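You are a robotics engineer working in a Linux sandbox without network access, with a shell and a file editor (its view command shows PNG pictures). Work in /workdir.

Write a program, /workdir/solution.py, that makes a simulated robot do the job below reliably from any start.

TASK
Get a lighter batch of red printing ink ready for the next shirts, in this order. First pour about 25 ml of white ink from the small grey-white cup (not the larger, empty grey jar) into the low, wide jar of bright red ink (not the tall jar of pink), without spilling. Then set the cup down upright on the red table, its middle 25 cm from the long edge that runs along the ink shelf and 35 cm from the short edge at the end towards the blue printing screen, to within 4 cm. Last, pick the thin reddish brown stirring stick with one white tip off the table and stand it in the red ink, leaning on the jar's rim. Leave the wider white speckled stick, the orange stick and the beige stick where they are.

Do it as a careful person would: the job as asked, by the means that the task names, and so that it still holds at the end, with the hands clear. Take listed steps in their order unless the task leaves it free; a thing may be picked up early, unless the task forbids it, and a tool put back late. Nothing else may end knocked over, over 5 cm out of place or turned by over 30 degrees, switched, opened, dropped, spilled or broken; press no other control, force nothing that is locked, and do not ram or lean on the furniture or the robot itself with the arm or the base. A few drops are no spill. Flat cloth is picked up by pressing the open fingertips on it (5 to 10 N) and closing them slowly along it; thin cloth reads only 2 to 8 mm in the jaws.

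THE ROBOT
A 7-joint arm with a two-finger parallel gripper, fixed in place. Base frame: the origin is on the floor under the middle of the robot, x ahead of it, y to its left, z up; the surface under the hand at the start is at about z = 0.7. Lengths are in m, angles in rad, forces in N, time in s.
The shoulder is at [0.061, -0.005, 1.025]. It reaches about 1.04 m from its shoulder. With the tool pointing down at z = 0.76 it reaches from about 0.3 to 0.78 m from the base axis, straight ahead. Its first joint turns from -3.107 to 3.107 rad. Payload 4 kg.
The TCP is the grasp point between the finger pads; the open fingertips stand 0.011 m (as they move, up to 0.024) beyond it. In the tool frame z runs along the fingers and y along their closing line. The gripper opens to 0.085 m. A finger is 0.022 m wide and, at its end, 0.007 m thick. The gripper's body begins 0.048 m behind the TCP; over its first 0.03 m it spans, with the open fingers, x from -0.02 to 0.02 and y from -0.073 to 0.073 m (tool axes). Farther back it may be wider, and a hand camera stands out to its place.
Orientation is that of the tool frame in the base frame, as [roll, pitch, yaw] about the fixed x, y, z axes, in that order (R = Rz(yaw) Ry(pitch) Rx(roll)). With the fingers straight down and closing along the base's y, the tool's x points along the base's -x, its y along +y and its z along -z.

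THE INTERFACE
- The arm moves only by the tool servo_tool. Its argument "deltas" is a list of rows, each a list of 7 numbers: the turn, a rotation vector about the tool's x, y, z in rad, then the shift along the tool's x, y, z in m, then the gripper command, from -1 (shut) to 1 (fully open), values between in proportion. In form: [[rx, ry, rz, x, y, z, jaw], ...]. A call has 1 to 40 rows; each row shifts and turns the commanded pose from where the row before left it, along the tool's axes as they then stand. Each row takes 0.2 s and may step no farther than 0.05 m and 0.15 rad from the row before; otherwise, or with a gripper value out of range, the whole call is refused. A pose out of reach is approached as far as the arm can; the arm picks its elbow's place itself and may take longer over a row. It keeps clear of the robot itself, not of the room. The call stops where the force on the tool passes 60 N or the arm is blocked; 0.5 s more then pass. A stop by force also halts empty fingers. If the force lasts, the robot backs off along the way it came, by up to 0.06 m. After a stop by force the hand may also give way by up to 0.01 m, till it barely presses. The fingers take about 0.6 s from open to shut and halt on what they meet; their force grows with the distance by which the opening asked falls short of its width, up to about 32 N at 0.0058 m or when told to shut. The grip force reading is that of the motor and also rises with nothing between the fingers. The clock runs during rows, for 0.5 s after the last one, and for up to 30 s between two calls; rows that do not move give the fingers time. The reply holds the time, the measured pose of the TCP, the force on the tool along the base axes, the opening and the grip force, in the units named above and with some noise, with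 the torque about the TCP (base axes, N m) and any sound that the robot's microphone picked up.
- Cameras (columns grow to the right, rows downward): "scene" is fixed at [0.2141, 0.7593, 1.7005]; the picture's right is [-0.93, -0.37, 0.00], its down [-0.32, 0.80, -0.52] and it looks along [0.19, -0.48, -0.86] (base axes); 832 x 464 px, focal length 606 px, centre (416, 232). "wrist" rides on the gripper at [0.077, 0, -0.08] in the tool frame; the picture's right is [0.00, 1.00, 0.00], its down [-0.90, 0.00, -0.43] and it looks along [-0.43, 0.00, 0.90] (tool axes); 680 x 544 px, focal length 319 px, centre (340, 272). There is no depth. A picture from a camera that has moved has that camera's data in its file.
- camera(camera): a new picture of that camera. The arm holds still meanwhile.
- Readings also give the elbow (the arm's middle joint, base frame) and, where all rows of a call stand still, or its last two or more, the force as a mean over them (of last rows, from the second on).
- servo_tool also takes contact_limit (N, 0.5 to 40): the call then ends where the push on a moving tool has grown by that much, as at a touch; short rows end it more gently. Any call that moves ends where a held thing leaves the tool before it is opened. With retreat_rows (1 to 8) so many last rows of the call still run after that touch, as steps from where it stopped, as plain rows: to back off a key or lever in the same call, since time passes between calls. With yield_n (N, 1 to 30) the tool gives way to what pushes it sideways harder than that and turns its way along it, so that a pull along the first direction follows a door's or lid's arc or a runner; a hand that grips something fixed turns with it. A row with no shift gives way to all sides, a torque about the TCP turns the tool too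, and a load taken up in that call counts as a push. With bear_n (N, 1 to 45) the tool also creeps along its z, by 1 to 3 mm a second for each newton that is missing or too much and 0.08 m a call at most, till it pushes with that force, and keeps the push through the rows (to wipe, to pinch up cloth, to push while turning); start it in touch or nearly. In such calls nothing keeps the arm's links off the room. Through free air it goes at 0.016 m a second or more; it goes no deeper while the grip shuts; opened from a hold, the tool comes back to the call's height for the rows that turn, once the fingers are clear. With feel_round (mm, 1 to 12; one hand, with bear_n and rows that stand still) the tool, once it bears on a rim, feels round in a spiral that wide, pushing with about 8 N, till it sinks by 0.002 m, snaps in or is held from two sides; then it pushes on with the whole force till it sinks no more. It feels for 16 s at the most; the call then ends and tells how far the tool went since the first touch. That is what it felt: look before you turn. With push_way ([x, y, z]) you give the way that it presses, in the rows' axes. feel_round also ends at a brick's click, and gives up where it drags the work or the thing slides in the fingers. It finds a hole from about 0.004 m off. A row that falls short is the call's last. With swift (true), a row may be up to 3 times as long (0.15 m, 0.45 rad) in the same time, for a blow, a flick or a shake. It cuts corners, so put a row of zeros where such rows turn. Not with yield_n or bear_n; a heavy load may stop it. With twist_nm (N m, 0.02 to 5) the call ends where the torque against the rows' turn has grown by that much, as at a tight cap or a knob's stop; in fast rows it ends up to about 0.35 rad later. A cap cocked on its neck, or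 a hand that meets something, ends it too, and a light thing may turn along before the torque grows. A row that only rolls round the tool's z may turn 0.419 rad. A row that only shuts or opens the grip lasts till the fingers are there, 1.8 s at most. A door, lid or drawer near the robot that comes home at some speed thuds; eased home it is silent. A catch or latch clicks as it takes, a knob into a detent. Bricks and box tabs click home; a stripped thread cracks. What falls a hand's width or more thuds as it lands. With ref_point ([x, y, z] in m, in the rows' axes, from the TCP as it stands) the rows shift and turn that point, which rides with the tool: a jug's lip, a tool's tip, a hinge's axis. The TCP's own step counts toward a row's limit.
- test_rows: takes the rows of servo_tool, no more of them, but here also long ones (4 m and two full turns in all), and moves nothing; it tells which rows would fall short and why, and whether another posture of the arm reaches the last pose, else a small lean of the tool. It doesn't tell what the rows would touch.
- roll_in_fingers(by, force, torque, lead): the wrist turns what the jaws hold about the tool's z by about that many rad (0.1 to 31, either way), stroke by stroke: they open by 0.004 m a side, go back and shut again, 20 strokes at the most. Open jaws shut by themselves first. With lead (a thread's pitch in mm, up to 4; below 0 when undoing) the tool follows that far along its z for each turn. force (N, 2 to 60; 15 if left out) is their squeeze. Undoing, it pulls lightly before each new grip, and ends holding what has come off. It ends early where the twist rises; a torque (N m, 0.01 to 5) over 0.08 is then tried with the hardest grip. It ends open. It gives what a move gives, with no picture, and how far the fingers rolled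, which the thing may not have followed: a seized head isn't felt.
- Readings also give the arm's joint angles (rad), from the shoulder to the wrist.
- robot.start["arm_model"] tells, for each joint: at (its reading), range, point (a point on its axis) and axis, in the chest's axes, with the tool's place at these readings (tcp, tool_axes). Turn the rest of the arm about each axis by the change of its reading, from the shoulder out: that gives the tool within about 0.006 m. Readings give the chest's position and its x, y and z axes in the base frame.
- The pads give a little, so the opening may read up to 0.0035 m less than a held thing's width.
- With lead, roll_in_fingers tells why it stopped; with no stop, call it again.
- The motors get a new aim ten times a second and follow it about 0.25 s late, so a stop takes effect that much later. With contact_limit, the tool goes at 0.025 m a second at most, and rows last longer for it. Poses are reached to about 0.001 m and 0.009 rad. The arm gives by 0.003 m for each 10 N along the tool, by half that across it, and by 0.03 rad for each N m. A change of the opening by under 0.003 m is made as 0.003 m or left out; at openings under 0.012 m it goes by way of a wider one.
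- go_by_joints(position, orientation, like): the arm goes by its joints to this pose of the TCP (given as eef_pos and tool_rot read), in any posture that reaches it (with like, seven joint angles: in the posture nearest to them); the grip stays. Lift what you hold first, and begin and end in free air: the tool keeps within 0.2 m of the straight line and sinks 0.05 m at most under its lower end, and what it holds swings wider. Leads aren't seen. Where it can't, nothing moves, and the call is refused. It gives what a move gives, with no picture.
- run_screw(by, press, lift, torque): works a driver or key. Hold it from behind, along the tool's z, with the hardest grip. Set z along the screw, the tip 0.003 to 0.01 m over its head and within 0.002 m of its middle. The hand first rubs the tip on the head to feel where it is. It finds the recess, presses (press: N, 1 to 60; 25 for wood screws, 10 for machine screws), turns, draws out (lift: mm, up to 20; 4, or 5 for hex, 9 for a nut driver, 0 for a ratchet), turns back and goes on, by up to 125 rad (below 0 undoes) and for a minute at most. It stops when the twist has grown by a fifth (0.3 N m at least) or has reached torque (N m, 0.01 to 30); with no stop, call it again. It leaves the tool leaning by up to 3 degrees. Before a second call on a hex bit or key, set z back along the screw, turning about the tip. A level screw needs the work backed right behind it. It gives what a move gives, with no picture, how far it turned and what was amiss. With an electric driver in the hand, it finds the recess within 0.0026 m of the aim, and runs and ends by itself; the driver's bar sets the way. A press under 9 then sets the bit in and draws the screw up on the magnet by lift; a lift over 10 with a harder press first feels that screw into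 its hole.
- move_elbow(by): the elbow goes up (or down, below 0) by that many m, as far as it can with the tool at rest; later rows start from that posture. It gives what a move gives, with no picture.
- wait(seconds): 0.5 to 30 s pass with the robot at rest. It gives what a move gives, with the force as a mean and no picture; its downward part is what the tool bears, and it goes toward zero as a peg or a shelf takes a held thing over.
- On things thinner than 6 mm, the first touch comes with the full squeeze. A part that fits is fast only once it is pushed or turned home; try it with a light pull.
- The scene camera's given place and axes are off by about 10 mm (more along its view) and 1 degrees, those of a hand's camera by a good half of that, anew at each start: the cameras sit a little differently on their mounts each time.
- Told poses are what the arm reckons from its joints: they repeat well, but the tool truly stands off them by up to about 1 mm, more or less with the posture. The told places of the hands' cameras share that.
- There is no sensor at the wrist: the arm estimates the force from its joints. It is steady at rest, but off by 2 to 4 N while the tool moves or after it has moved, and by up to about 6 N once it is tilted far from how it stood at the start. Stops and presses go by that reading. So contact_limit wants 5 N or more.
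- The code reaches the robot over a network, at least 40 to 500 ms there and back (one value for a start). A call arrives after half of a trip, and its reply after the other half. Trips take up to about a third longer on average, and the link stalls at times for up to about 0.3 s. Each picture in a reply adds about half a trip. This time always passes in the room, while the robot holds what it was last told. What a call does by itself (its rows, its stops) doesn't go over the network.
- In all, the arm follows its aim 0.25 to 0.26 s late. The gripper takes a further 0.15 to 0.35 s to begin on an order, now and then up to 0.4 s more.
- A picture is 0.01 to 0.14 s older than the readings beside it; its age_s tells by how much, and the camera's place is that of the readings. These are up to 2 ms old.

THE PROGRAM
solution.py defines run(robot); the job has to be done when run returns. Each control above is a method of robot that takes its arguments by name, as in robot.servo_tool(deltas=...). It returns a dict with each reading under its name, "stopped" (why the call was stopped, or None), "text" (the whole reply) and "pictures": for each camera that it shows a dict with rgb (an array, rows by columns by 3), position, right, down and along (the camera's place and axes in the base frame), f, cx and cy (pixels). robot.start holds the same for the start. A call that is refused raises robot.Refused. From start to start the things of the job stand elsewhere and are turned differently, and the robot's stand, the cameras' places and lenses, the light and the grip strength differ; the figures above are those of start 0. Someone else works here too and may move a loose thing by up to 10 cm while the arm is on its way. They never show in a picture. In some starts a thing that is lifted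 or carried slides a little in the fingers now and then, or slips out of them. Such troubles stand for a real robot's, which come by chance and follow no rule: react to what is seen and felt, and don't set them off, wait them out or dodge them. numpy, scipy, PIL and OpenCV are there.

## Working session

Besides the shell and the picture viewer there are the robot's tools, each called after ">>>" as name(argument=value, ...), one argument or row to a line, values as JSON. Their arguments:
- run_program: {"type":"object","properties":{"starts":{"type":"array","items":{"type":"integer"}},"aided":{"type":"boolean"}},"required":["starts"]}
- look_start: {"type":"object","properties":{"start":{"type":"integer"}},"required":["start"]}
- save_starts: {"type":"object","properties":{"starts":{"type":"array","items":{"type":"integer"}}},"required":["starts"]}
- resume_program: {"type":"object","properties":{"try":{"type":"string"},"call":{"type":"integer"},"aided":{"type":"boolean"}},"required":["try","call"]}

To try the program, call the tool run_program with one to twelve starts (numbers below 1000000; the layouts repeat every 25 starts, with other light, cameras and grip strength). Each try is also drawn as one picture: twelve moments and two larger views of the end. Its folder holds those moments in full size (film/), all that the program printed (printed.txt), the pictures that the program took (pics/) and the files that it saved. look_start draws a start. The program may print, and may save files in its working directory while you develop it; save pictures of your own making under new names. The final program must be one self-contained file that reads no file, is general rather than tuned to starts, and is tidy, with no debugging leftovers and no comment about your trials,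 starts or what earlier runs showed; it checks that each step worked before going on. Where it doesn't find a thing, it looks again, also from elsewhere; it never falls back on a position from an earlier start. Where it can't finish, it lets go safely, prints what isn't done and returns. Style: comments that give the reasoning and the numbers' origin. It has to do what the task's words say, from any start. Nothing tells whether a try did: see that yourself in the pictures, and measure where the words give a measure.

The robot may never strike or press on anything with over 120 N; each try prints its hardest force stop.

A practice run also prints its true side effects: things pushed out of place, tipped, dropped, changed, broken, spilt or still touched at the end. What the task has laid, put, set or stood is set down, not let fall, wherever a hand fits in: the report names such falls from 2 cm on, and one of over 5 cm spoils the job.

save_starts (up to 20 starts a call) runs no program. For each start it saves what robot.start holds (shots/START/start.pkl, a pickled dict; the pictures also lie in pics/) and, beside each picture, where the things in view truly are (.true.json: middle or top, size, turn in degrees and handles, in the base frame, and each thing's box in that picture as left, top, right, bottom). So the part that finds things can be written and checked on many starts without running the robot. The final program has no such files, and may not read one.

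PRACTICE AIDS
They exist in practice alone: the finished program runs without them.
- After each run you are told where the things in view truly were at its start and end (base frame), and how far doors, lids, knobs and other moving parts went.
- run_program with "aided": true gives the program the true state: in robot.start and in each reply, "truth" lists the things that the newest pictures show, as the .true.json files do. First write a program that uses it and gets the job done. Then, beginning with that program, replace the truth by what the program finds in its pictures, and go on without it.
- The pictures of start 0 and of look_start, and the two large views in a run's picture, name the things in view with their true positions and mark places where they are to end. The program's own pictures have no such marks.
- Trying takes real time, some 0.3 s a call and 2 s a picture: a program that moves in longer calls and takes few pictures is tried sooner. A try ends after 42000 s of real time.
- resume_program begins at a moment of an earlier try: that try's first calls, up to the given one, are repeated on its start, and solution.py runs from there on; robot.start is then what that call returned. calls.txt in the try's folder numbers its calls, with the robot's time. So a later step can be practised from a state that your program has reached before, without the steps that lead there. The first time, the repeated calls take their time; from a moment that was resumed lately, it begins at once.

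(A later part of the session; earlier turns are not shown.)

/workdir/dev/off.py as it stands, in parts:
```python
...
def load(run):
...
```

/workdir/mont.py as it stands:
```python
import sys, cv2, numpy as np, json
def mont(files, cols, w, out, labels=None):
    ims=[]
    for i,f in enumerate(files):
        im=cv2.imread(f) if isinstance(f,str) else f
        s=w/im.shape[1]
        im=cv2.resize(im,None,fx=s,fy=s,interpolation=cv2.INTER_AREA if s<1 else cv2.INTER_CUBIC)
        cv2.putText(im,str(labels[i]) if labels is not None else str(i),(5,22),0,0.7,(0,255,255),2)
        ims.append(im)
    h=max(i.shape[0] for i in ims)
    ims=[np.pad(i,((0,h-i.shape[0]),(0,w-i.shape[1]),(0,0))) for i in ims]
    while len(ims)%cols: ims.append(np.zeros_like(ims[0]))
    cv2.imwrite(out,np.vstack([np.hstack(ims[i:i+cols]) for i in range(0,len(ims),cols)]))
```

View /workdir/v/m.png

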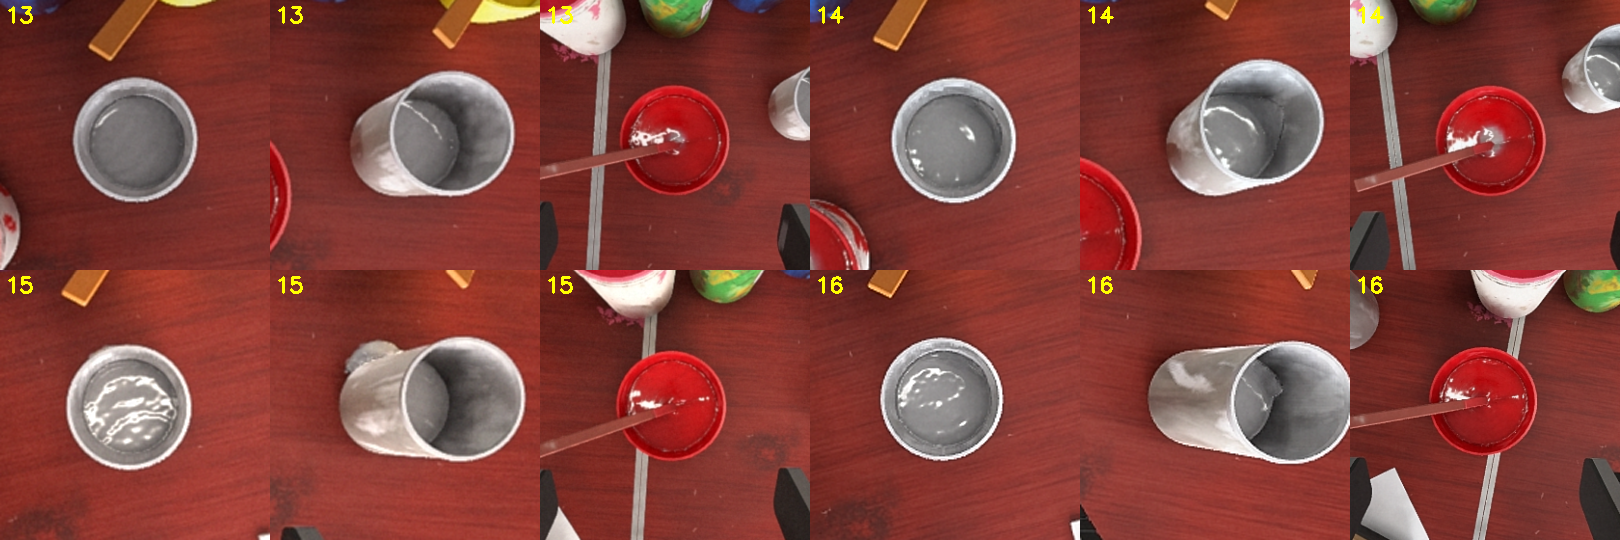

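```bash
cd /workdir && tail -n 48 runs/038_start14/calls.txt | cut -c1-150; python3 - <<'EOF'
import glob
from mont import mont
ims=[];lab=[]
for s in (14,15,16):
    fs=sorted(glob.glob(f'runs/038_start{s}/pics/*_wrist.png'))[-9:-4]
    ims+=fs; lab+=[f'{s} '+f.split('/')[-1][:3] for f in fs]
mont(ims,5,330,'v/m.png',lab)
EOF
```

```text
72 164.3 s servo_tool
73 165.3 s servo_tool
74 166.6 s wait
75 169.2 s go_by_joints
76 169.5 s camera
77 172.4 s go_by_joints
78 172.8 s camera
79 173.6 s test_rows
80 175.3 s servo_tool
81 176.6 s wait
82 179.7 s servo_tool
83 182.1 s servo_tool
84 182.4 s camera
85 184.5 s wait
86 185.9 s servo_tool
87 187.2 s wait
88 189.5 s servo_tool
89 192.3 s servo_tool
90 193.8 s servo_tool
91 195.1 s wait
92 198.0 s go_by_joints
93 198.3 s camera
94 199.1 s test_rows
95 201.0 s servo_tool
96 202.4 s wait
97 205.2 s servo_tool
98 207.6 s servo_tool
99 208.0 s camera
100 210.9 s servo_tool
101 212.3 s servo_tool
102 213.7 s wait
103 217.2 s servo_tool
104 217.5 s test_rows
105 222.8 s servo_tool
106 223.2 s camera
107 223.7 s camera
108 226.3 s servo_tool
109 226.6 s camera
110 229.5 s servo_tool
111 232.1 s servo_tool
112 233.5 s servo_tool
113 234.8 s wait
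114 237.1 s servo_tool
115 239.4 s servo_tool
116 241.0 s servo_tool
117 242.3 s wait
118 247.0 s go_by_joints
119 247.3 s camera
```

View /workdir/v/m.png

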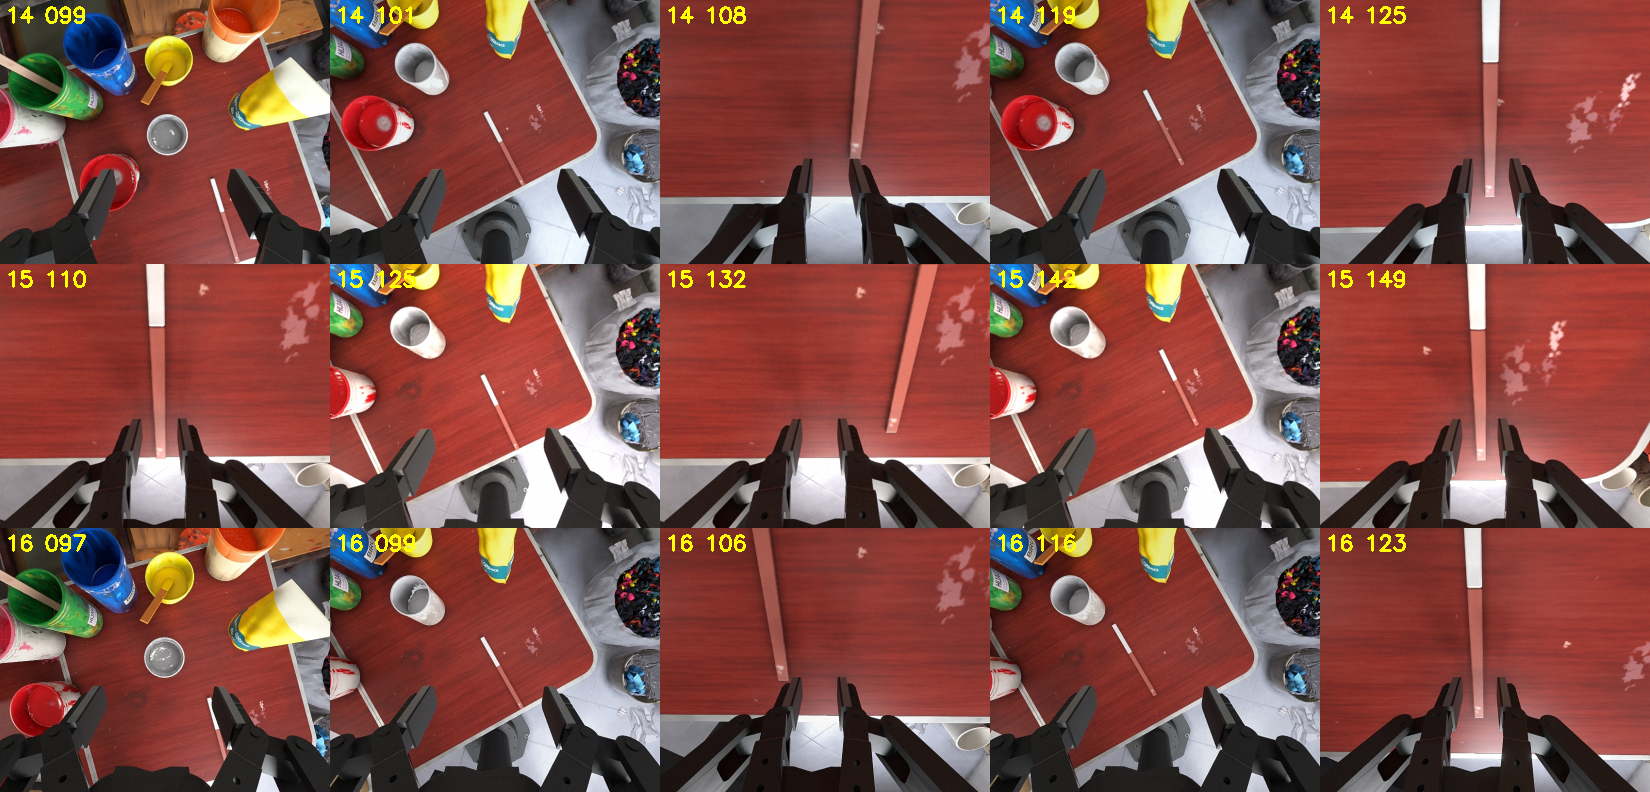

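```bash
cd /workdir && python3 - <<'EOF'
import glob,json,numpy as np
from mont import mont
fs=sorted(glob.glob('runs/038_start15/pics/*_wrist.png'))
fs=[f for f in fs if '050'<f.split('/')[-1][:3]<'106']
for f in fs:
    j=json.load(open(f[:-4]+'.json')); print(f[-13:],j['position'],j['along'])
mont(fs,6,280,'v/m.png',[f.split('/')[-1][:3] for f in fs])
EOF
sed -n 38,80p runs/038_start15/calls.txt | tr '\n' ';'
```

```text
052_wrist.png [0.3758, 0.3664, 0.8844] [0.2493, 0.0262, -0.9681]
055_wrist.png [0.3762, 0.3673, 0.9936] [0.2489, 0.018, -0.9684]
059_wrist.png [0.5348, 0.4282, 0.9959] [-0.1173, 0.2106, -0.9706]
060_wrist.png [0.5348, 0.4282, 0.9959] [-0.1173, 0.2106, -0.9706]
062_wrist.png [0.424, 0.5893, 0.928] [0.5471, -0.3748, -0.7485]
065_wrist.png [0.4035, 0.6057, 0.8726] [0.7239, -0.5188, -0.4548]
067_wrist.png [0.4031, 0.6077, 0.8691] [0.7299, -0.5256, -0.4371]
069_wrist.png [0.4032, 0.6063, 0.8688] [0.7309, -0.5275, -0.4331]
075_wrist.png [0.4129, 0.5995, 0.9011] [0.6494, -0.4529, -0.6108]
077_wrist.png [0.4117, 0.5988, 0.9011] [0.648, -0.4527, -0.6126]
080_wrist.png [0.4117, 0.5993, 0.9009] [0.6481, -0.4569, -0.6092]
082_wrist.png [0.4116, 0.599, 0.9003] [0.6477, -0.452, -0.6134]
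087_wrist.png [0.6635, 0.4126, 0.9973] [0.2036, 0.1345, -0.9698]
090_wrist.png [0.6623, 0.4123, 0.9074] [0.2058, 0.1409, -0.9684]
101_wrist.png [0.6544, 0.4072, 1.0994] [-0.0007, -0.0009, -1.0]
103_wrist.png [0.5803, 0.2091, 1.1004] [-0.002, 0.0037, -1.0]
38 100.2 s servo_tool;39 100.5 s camera;40 101.5 s test_rows;41 107.1 s servo_tool;42 107.4 s camera;43 108.3 s camera;44 111.8 s servo_tool;45 112.2 s camera;46 114.2 s servo_tool;47 114.6 s camera;48 116.4 s servo_tool;49 116.7 s camera;50 118.8 s servo_tool;51 119.1 s camera;52 121.1 s servo_tool;53 125.1 s wait;54 129.6 s servo_tool;55 130.0 s camera;56 134.4 s servo_tool;57 134.8 s camera;58 139.1 s servo_tool;59 139.5 s camera;60 143.9 s servo_tool;61 144.2 s camera;62 147.3 s servo_tool;63 147.8 s test_rows;64 152.3 s servo_tool;65 152.7 s camera;66 155.4 s servo_tool;67 155.8 s camera;68 159.2 s servo_tool;69 160.7 s servo_tool;70 162.1 s wait;71 164.4 s servo_tool;72 167.0 s servo_tool;73 168.1 s servo_tool;74 169.4 s wait;75 178.4 s go_by_joints;76 178.8 s camera;77 181.7 s go_by_joints;78 182.0 s camera;79 182.8 s test_rows;80 185.3 s servo_tool;
```

View /workdir/v/m.png

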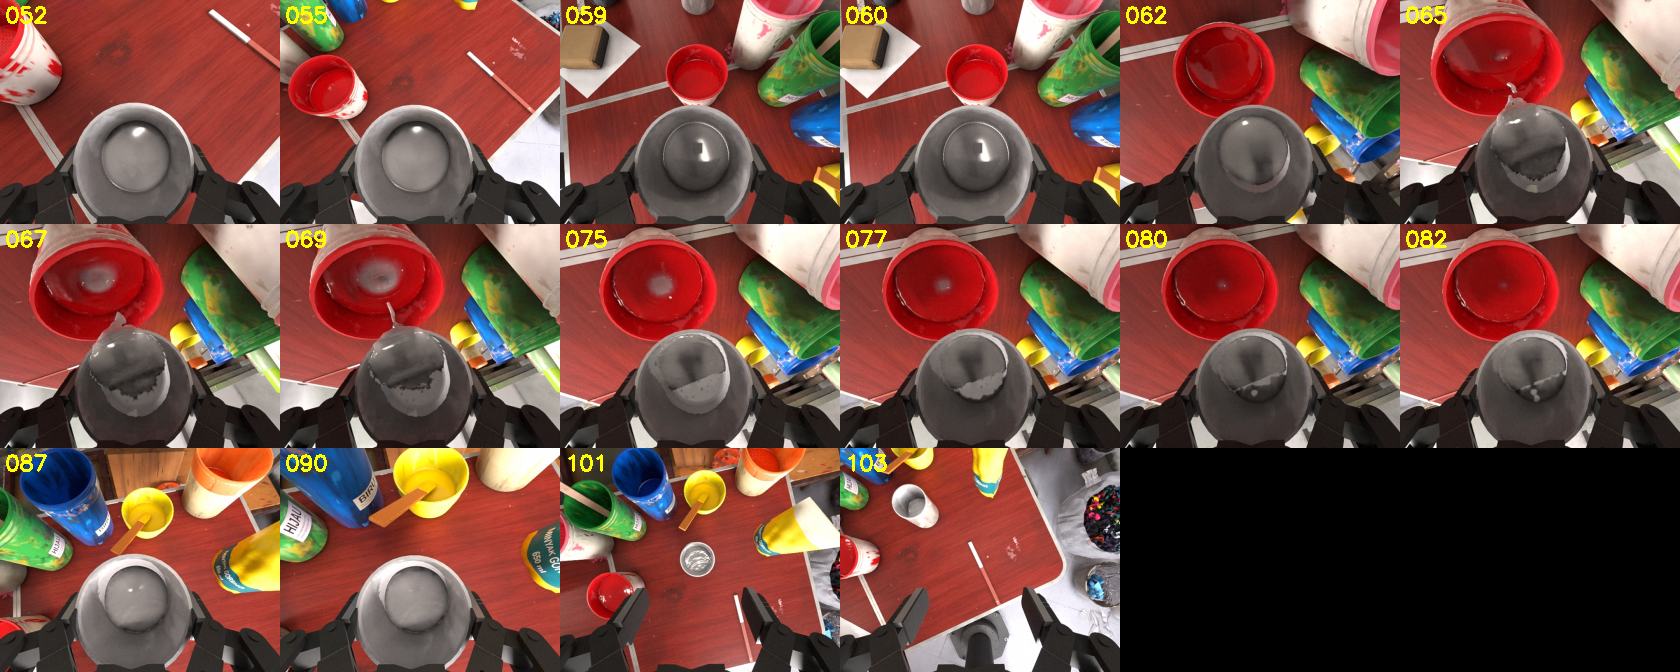

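>>> run_program(
  starts=[17,18,19,20,21,22,23,24],
)

```text
start 17: the program ran to its end; ended at 197 s after 104 calls; force stops 0; side effects: none; picture: runs/039_start17/film.png
truly, at the start (base frame, m): white mixing cup middle [0.244, 0.554, 0.747], turned 30.0 degrees; red ink jar middle [0.437, 0.44, 0.743], turned -145.0 degrees; folding table top [0.368, 0.368, 0.7], turned -45.0 degrees; stirring stick middle [0.44, 0.143, 0.702], turned -45.0 degrees; red jar top [0.437, 0.44, 0.704], turned -145.0 degrees; stirring stick middle [0.531, 0.612, 0.811], turned 179.0 degrees; sponge middle [0.062, 0.465, 0.718]; paper sheet middle [0.08, 0.465, 0.7], its own corners [[-0.01, 0.385, 0.7], [0.14, 0.361, 0.7], [0.17, 0.545, 0.7], [0.019, 0.568, 0.7]], 100% lying open; pink jar middle [0.434, 0.655, 0.778], turned -45.0 degrees; green jar middle [0.53, 0.597, 0.78], turned -45.0 degrees
truly, at the end (base frame, m): white mixing cup middle [0.559, 0.373, 0.747], turned 87.0 degrees; red ink jar middle [0.437, 0.44, 0.743], turned -145.0 degrees; folding table top [0.368, 0.368, 0.7], turned -45.0 degrees; stirring stick middle [0.455, 0.407, 0.776], turned 26.0 degrees; red jar top [0.437, 0.44, 0.704], turned -145.0 degrees; stirring stick middle [0.531, 0.612, 0.811], turned 179.0 degrees; green jar middle [0.53, 0.597, 0.78], turned -45.0 degrees; pink jar middle [0.434, 0.655, 0.778], turned -45.0 degrees; blue jar middle [0.631, 0.554, 0.778], turned -45.0 degrees; stirring stick middle [0.669, 0.448, 0.757], turned -86.0 degrees; oil pouch middle [0.703, 0.233, 0.802], turned -45.0 degrees; yellow mixing cup middle [0.712, 0.452, 0.729], turned -45.0 degrees; paper sheet middle [0.08, 0.465, 0.7], its own corners [[-0.01, 0.385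, 0.7], [0.14, 0.361, 0.7], [0.17, 0.545, 0.7], [0.019, 0.568, 0.7]], 100% lying open; empty grey jar middle [0.232, 0.748, 0.766], turned -45.0 degrees; sponge middle [0.062, 0.465, 0.718]

start 18: the program ran to its end; ended at 233 s after 107 calls; force stops 0; side effects: none; picture: runs/039_start18/film.png
truly, at the start (base frame, m): white mixing cup middle [0.366, 0.482, 0.747], turned -125.0 degrees; red ink jar middle [0.57, 0.341, 0.743], turned -50.0 degrees; folding table top [0.544, 0.262, 0.7], turned -45.0 degrees; stirring stick middle [0.617, 0.037, 0.702], turned -45.0 degrees
truly, at the end (base frame, m): white mixing cup middle [0.718, 0.278, 0.747], turned -147.0 degrees; red ink jar middle [0.57, 0.341, 0.743], turned -50.0 degrees; folding table top [0.544, 0.262, 0.7], turned -45.0 degrees; stirring stick middle [0.546, 0.371, 0.776], turned -146.0 degrees; red jar top [0.57, 0.341, 0.704], turned -50.0 degrees; stirring stick middle [0.708, 0.506, 0.811], turned 179.0 degrees; pink jar middle [0.611, 0.549, 0.778], turned -45.0 degrees; green jar middle [0.707, 0.491, 0.78], turned -45.0 degrees; blue jar middle [0.808, 0.448, 0.778], turned -45.0 degrees; stirring stick middle [0.846, 0.342, 0.757], turned -86.0 degrees; paper sheet middle [0.257, 0.359, 0.7], its own corners [[0.167, 0.279, 0.7], [0.317, 0.255, 0.7], [0.346, 0.438, 0.7], [0.196, 0.462, 0.7]], 100% lying open; sponge middle [0.238, 0.358, 0.718]; empty grey jar middle [0.409, 0.642, 0.766], turned -45.0 degrees; yellow mixing cup middle [0.889, 0.346, 0.729], turned -45.0 degrees; oil pouch middle [0.88, 0.127, 0.802], turned -45.0 degrees

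start 19: the program ran to its end; ended at 234 s after 119 calls; force stops 0; side effects: none; picture: runs/039_start19/film.png
truly, at the start (base frame, m): white mixing cup middle [0.269, 0.756, 0.747], turned 137.0 degrees; red ink jar middle [0.519, 0.552, 0.743], turned 22.0 degrees; folding table top [0.474, 0.474, 0.7], turned -45.0 degrees; stirring stick middle [0.546, 0.249, 0.702], turned -45.0 degrees; sponge middle [0.168, 0.571, 0.718]; paper sheet middle [0.186, 0.571, 0.7], its own corners [[0.096, 0.491, 0.7], [0.246, 0.467, 0.7], [0.276, 0.651, 0.7], [0.125, 0.674, 0.7]], 100% lying open
truly, at the end (base frame, m): white mixing cup middle [0.653, 0.479, 0.747], turned 138.0 degrees; red ink jar middle [0.519, 0.552, 0.743], turned 22.0 degrees; folding table top [0.474, 0.474, 0.7], turned -45.0 degrees; stirring stick middle [0.491, 0.577, 0.776], turned -134.0 degrees; red jar top [0.519, 0.552, 0.704], turned 22.0 degrees; stirring stick middle [0.637, 0.718, 0.811], turned 179.0 degrees; green jar middle [0.636, 0.703, 0.78], turned -45.0 degrees; pink jar middle [0.54, 0.761, 0.778], turned -45.0 degrees; blue jar middle [0.738, 0.66, 0.778], turned -45.0 degrees; stirring stick middle [0.775, 0.554, 0.757], turned -86.0 degrees; oil pouch middle [0.809, 0.339, 0.802], turned -45.0 degrees; yellow mixing cup middle [0.818, 0.558, 0.729], turned -45.0 degrees; paper sheet middle [0.186, 0.571, 0.7], its own corners [[0.096, 0.491, 0.7], [0.246, 0.467, 0.7], [0.276, 0.651, 0.7], [0.125, 0.674, 0.7]], 100% lying open; sponge middle [0.168, 0.571, 0.718]; empty grey jar middle [0.338, 0.854, 0.766], turned -45.0 degrees
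truly, parts that move: sprayer trigger turns from 0 (shut) to 20 (open) degrees: -0 at the start, -0 to -0 on the way, -0 at the end
Setback: the stick is not where it was.

start 20: the program ran to its end; ended at 323 s after 167 calls; force stops 0; side effects: none; picture: runs/039_start20/film.png
truly, at the start (base frame, m): white mixing cup middle [0.378, 0.514, 0.747], turned 57.0 degrees; red ink jar middle [0.414, 0.349, 0.743], turned 138.0 degrees; stirring stick middle [0.475, 0.108, 0.702], turned -45.0 degrees; sponge middle [0.097, 0.429, 0.718]; paper sheet middle [0.115, 0.429, 0.7], its own corners [[0.026, 0.349, 0.7], [0.176, 0.326, 0.7], [0.205, 0.509, 0.7], [0.055, 0.533, 0.7]], 100% lying open; open mixing tub middle [0.01, 0.612, 0.748], turned -45.0 degrees
truly, at the end (base frame, m): white mixing cup middle [0.584, 0.337, 0.747], turned 46.0 degrees; red ink jar middle [0.414, 0.349, 0.743], turned 138.0 degrees; folding table top [0.403, 0.333, 0.7], turned -45.0 degrees; stirring stick middle [0.377, 0.34, 0.776], turned -80.0 degrees; red jar top [0.414, 0.349, 0.704], turned 138.0 degrees; stirring stick middle [0.566, 0.577, 0.811], turned 179.0 degrees; green jar middle [0.565, 0.562, 0.78], turned -45.0 degrees; pink jar middle [0.469, 0.62, 0.778], turned -45.0 degrees; stirring stick middle [0.704, 0.413, 0.757], turned -86.0 degrees; blue jar middle [0.667, 0.519, 0.778], turned -45.0 degrees; paper sheet middle [0.115, 0.429, 0.7], its own corners [[0.026, 0.349, 0.7], [0.176, 0.326, 0.7], [0.205, 0.509, 0.7], [0.055, 0.533, 0.7]], 100% lying open; sponge middle [0.097, 0.429, 0.718]; oil pouch middle [0.739, 0.198, 0.802], turned -45.0 degrees
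truly, parts that move: sprayer trigger turns from 0 (shut) to 20 (open) degrees: -0 at the start, -0 to -0 on the way, -0 at the end
Setback: the arm did not get there (stopped in row 7: the held thing left the tool; the commanded pose is now the measured one).
Setback: the arm did not get there (stopped in row 10: the held thing left the tool; the commanded pose is now the measured one).
Setback: the stick is not where it was.

start 21: the program ran to its end; ended at 215 s after 104 calls; force stops 0; side effects: none; picture: runs/039_start21/film.png
truly, at the start (base frame, m): white mixing cup middle [0.513, 0.143, 0.747], turned -166.0 degrees; red ink jar middle [0.5, 0.0, 0.743], turned -90.0 degrees; folding table top [0.47, 0.0, 0.7], turned -90.0 degrees; stirring stick middle [0.362, -0.21, 0.702], turned -90.0 degrees; red jar top [0.5, 0.0, 0.704], turned -90.0 degrees; sponge middle [0.322, 0.285, 0.718]; paper sheet middle [0.335, 0.272, 0.7], its own corners [[0.215, 0.279, 0.7], [0.304, 0.156, 0.7], [0.455, 0.265, 0.7], [0.366, 0.388, 0.7]], 100% lying open; open mixing tub middle [0.39, 0.475, 0.748], turned -90.0 degrees; flat stick middle [0.314, 0.518, 0.702], turned 1.0 degrees; empty grey jar middle [0.643, 0.365, 0.766], turned -90.0 degrees
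truly, at the end (base frame, m): white mixing cup middle [0.603, -0.121, 0.747], turned -143.0 degrees; red ink jar middle [0.5, 0.0, 0.743], turned -90.0 degrees; stirring stick middle [0.461, -0.004, 0.777], turned -85.0 degrees; red jar top [0.5, 0.0, 0.704], turned -90.0 degrees; stirring stick middle [0.758, 0.057, 0.811], turned 134.0 degrees; green jar middle [0.747, 0.047, 0.78], turned -90.0 degrees; pink jar middle [0.72, 0.156, 0.778], turned -90.0 degrees; stirring stick middle [0.74, -0.156, 0.757], turned -131.0 degrees; blue jar middle [0.788, -0.055, 0.778], turned -90.0 degrees; oil pouch middle [0.612, -0.333, 0.802], turned -90.0 degrees; paper sheet middle [0.335, 0.272, 0.7], its own corners [[0.215, 0.279, 0.7], [0.304, 0.156, 0.7], [0.455, 0.265, 0.7], [0.366, 0.388, 0.7]], 100% lying open; sponge middle [0.322, 0.285, 0.718]; yellow mixing cup middle [0.773, -0.184, 0.729], turned -90.0 degrees

start 22: the program ran to its end; ended at 185 s after 104 calls; force stops 0; side effects: none; picture: runs/039_start22/film.png
truly, at the start (base frame, m): white mixing cup middle [0.321, 0.405, 0.747], turned -59.0 degrees; red ink jar middle [0.51, 0.398, 0.743], turned -135.0 degrees; folding table top [0.509, 0.368, 0.7], turned -45.0 degrees; stirring stick middle [0.582, 0.143, 0.702], turned -45.0 degrees; sponge middle [0.203, 0.465, 0.718]; paper sheet middle [0.221, 0.465, 0.7], its own corners [[0.132, 0.385, 0.7], [0.282, 0.361, 0.7], [0.311, 0.545, 0.7], [0.161, 0.568, 0.7]], 100% lying open; open mixing tub middle [0.116, 0.647, 0.748], turned -45.0 degrees
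truly, at the end (base frame, m): white mixing cup middle [0.688, 0.373, 0.747], turned -55.0 degrees; red ink jar middle [0.512, 0.396, 0.743], turned -136.0 degrees; folding table top [0.509, 0.368, 0.7], turned -45.0 degrees; stirring stick middle [0.486, 0.423, 0.776], turned -134.0 degrees; red jar top [0.512, 0.396, 0.704], turned -136.0 degrees; stirring stick middle [0.672, 0.613, 0.811], turned 179.0 degrees; green jar middle [0.672, 0.597, 0.78], turned -45.0 degrees; pink jar middle [0.575, 0.655, 0.778], turned -45.0 degrees; sponge middle [0.203, 0.465, 0.718]; paper sheet middle [0.221, 0.465, 0.7], its own corners [[0.132, 0.385, 0.7], [0.282, 0.361, 0.7], [0.311, 0.545, 0.7], [0.161, 0.568, 0.7]], 100% lying open; blue jar middle [0.773, 0.554, 0.778], turned -45.0 degrees; stirring stick middle [0.81, 0.448, 0.757], turned -86.0 degrees; oil pouch middle [0.845, 0.233, 0.802], turned -45.0 degrees

start 23: the program ran to its end; ended at 216 s after 104 calls; force stops 0; side effects: none; picture: runs/039_start23/film.png
truly, at the start (base frame, m): white mixing cup middle [0.479, 0.514, 0.747], turned -145.0 degrees; red ink jar middle [0.566, 0.424, 0.743], turned -45.0 degrees; folding table top [0.544, 0.403, 0.7], turned -45.0 degrees; stirring stick middle [0.617, 0.179, 0.702], turned -45.0 degrees; red jar top [0.566, 0.424, 0.704], turned -45.0 degrees; sponge middle [0.238, 0.5, 0.718]; paper sheet middle [0.257, 0.5, 0.7], its own corners [[0.167, 0.42, 0.7], [0.317, 0.396, 0.7], [0.346, 0.58, 0.7], [0.196, 0.604, 0.7]], 100% lying open
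truly, at the end (base frame, m): white mixing cup middle [0.725, 0.408, 0.747], turned -122.0 degrees; red ink jar middle [0.566, 0.424, 0.743], turned -45.0 degrees; folding table top [0.544, 0.403, 0.7], turned -45.0 degrees; stirring stick middle [0.529, 0.436, 0.776], turned -115.0 degrees; red jar top [0.566, 0.424, 0.704], turned -45.0 degrees; stirring stick middle [0.708, 0.648, 0.811], turned 179.0 degrees; green jar middle [0.707, 0.632, 0.78], turned -45.0 degrees; pink jar middle [0.611, 0.69, 0.778], turned -45.0 degrees; stirring stick middle [0.846, 0.483, 0.757], turned -86.0 degrees; blue jar middle [0.808, 0.589, 0.778], turned -45.0 degrees; paper sheet middle [0.257, 0.5, 0.7], its own corners [[0.167, 0.42, 0.7], [0.317, 0.396, 0.7], [0.346, 0.58, 0.7], [0.196, 0.604, 0.7]], 100% lying open; sponge middle [0.238, 0.5, 0.718]; oil pouch middle [0.88, 0.268, 0.802], turned -45.0 degrees

start 24: the program ran to its end; ended at 233 s after 133 calls; force stops 0; side effects: none; picture: runs/039_start24/film.png
truly, at the start (base frame, m): white mixing cup middle [0.583, 0.452, 0.747], turned 60.0 degrees; red ink jar middle [0.401, 0.489, 0.743], turned 143.0 degrees; folding table top [0.474, 0.333, 0.7], turned -45.0 degrees; stirring stick middle [0.546, 0.108, 0.702], turned -45.0 degrees; sponge middle [0.167, 0.429, 0.718]; paper sheet middle [0.186, 0.429, 0.7], its own corners [[0.096, 0.349, 0.7], [0.246, 0.326, 0.7], [0.275, 0.509, 0.7], [0.125, 0.533, 0.7]], 100% lying open; open mixing tub middle [0.081, 0.612, 0.748], turned -45.0 degrees; flat stick middle [-0.003, 0.588, 0.702], turned 46.0 degrees
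truly, at the end (base frame, m): white mixing cup middle [0.659, 0.357, 0.747], turned 43.0 degrees; red ink jar middle [0.401, 0.489, 0.743], turned 143.0 degrees; folding table top [0.474, 0.333, 0.7], turned -45.0 degrees; stirring stick middle [0.369, 0.509, 0.776], turned -116.0 degrees; red jar top [0.401, 0.489, 0.704], turned 143.0 degrees; pink jar middle [0.54, 0.62, 0.778], turned -45.0 degrees; stirring stick middle [0.637, 0.577, 0.811], turned 179.0 degrees; empty grey jar middle [0.338, 0.713, 0.766], turned -45.0 degrees; sponge middle [0.167, 0.429, 0.718]; paper sheet middle [0.186, 0.429, 0.7], its own corners [[0.096, 0.349, 0.7], [0.246, 0.326, 0.7], [0.275, 0.509, 0.7], [0.125, 0.533, 0.7]], 100% lying open; green jar middle [0.636, 0.562, 0.78], turned -45.0 degrees; open mixing tub middle [0.081, 0.612, 0.748], turned -45.0 degrees; blue jar middle [0.737, 0.519, 0.778], turned -45.0 degrees
truly, parts that move: sprayer trigger turns from 0 (shut) to 20 (open) degrees: -0 at the start, -0 to -0 on the way, -0 at the end
Setback: the arm did not get there (stopped in row 8: the held thing left the tool; the commanded pose is now the measured one).
```

```bash
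cd /workdir && python3 t120.py 039_start17:.559,.373,.437,.44 039_start18:.718,.278,.57,.341 039_start19:.653,.479,.519,.552 039_start20:.584,.337,.414,.349 039_start21:.603,-.121,.5,0 039_start22:.688,.373,.512,.396 039_start23:.725,.408,.566,.424 039_start24:.659,.357,.401,.489; python3 - <<'EOF'
import numpy as np
D={13:(.665,.495,.474,.474,-45),14:(.734,.408,.544,.403,-45),15:(.655,.41,.474,.403,-45),16:(.585,.335,.403,.332,-45),
17:(.559,.373,.368,.368,-45),18:(.718,.278,.544,.262,-45),19:(.653,.479,.474,.474,-45),20:(.584,.337,.403,.333,-45),21:(.603,-.121,.47,0,-90),
22:(.688,.373,.509,.368,-45),23:(.725,.408,.544,.403,-45),24:(.659,.357,.474,.333,-45)}
for s,(x,y,tx,ty,a) in D.items():
    a=np.radians(a); d=np.array([x-tx,y-ty]); u=d@[np.cos(a),np.sin(a)]; v=d@[-np.sin(a),np.cos(a)]
    print(s,round((u-.13)*1e3),round((v-.14)*1e3),round(1e3*np.hypot(u-.13,v-.14)))
EOF
```

```text
13 -10 10 14
14 1 -2 2
15 -7 -7 10
16 -3 -9 10
17 2 -1 2
18 -18 -6 19
19 -7 -10 12
20 -5 -9 10
21 -9 -7 11
22 -7 -10 12
23 -6 -8 10
24 -16 8 18
```

View /workdir/v/m.png

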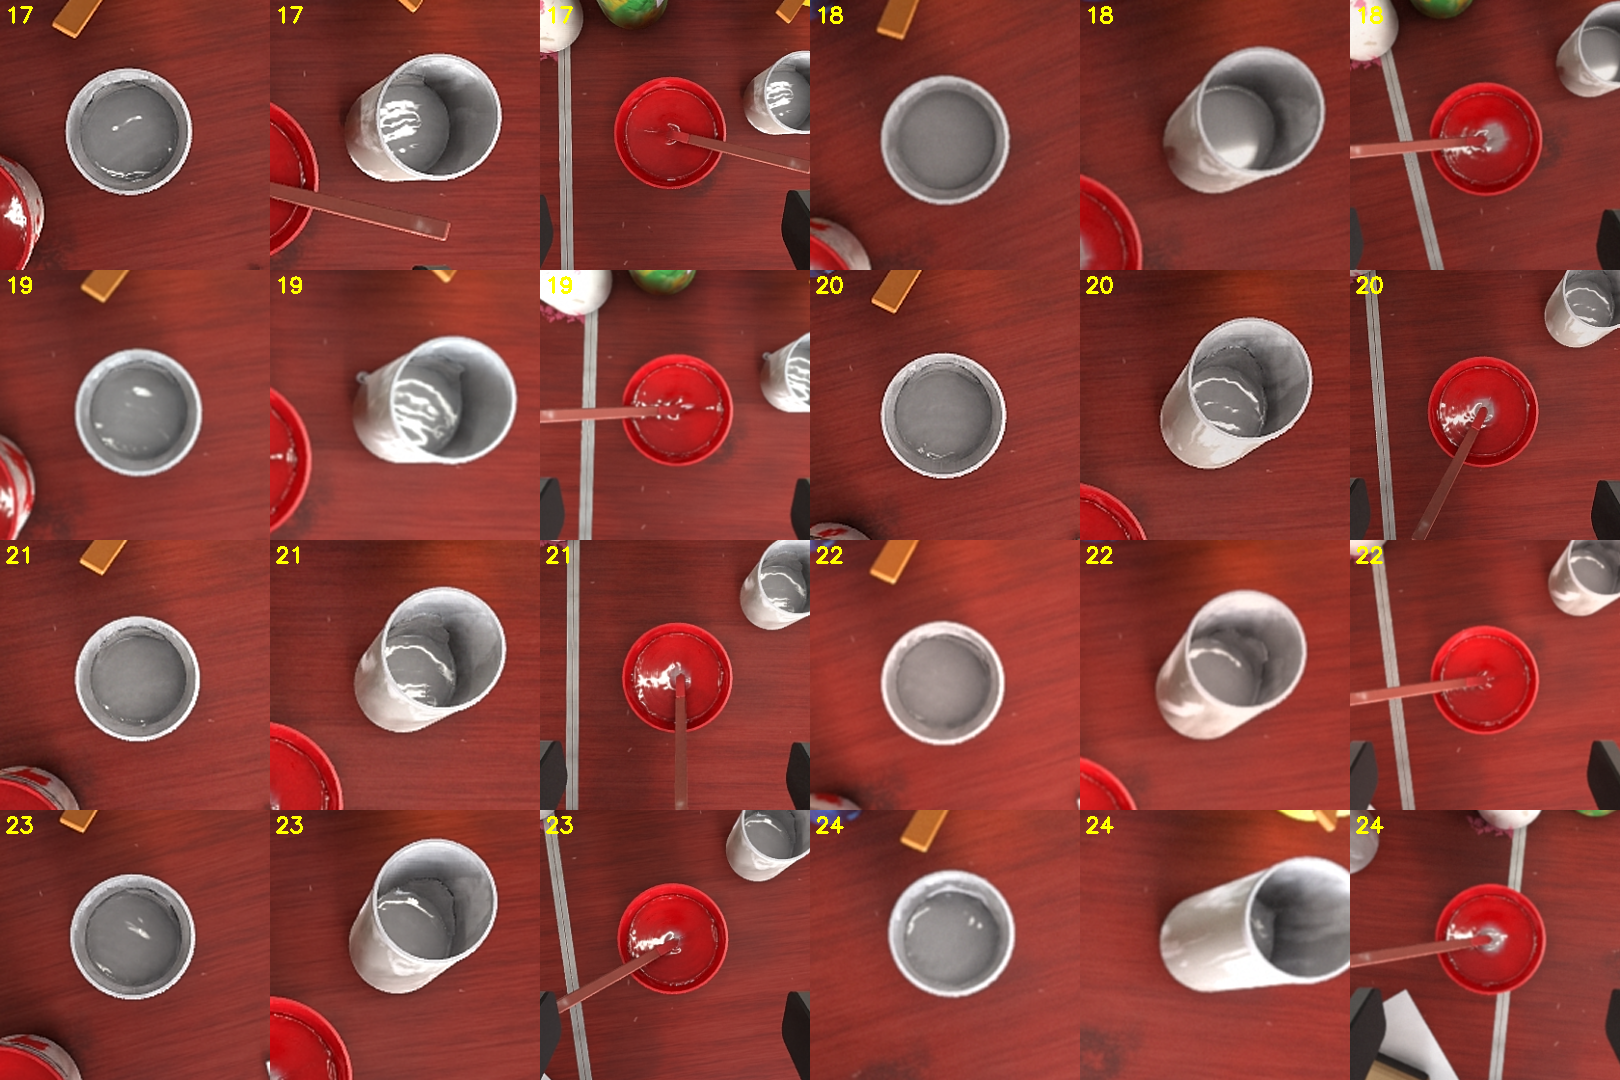

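```bash
cd /workdir && python3 - <<'EOF'
import glob,json,numpy as np,cv2
from mont import mont
ims=[];lab=[]
for d in sorted(glob.glob('runs/03[89]_start*')):
    fs=sorted(glob.glob(d+'/pics/*_wrist.png'))
    js=[json.load(open(f[:-4]+'.json')) for f in fs]
    p=[f for f,j in zip(fs,js) if j['position'][2]<0.96 and j['down'][2]>0.3 and j['along'][2]>-0.86][:8]
    print(d,[f.split('/')[-1][:3] for f in p])
    for k in (1,3,4):
        ims.append(cv2.imread(p[k])[:420,100:580]); lab.append(d.split('start')[1])
mont(ims,9,190,'v/m.png',lab)
ims=[];lab=[]
for d in ('runs/038_start15','runs/039_start20','runs/039_start24'):
    fs=sorted(glob.glob(d+'/pics/*_wrist.png'))[-13:-4]
    ims+=fs; lab+=[d[-2:]+' '+f.split('/')[-1][:3] for f in fs]
mont(ims,9,200,'v/m2.png',lab)
EOF
```

```text
runs/038_start13 ['058', '061', '063', '065', '071', '073', '076', '078']
runs/038_start14 ['061', '063', '065', '068', '073', '076', '078', '081']
runs/038_start15 ['062', '065', '067', '069', '075', '077', '080', '082']
runs/038_start16 ['059', '061', '064', '066', '071', '074', '076', '079']
runs/039_start17 ['058', '060', '063', '065', '070', '073', '075', '078']
runs/039_start18 ['062', '065', '067', '069', '075', '077', '080', '082']
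runs/039_start19 ['059', '062', '064', '066', '072', '074', '077', '079']
runs/039_start20 ['106', '108', '110', '113', '118', '120', '122', '125']
runs/039_start21 ['060', '063', '065', '067', '073', '075', '078', '080']
runs/039_start22 ['059', '061', '064', '066', '071', '074', '076', '079']
runs/039_start23 ['060', '062', '064', '067', '072', '075', '077', '080']
runs/039_start24 ['059', '062', '064', '066', '071', '074', '076', '079']
```

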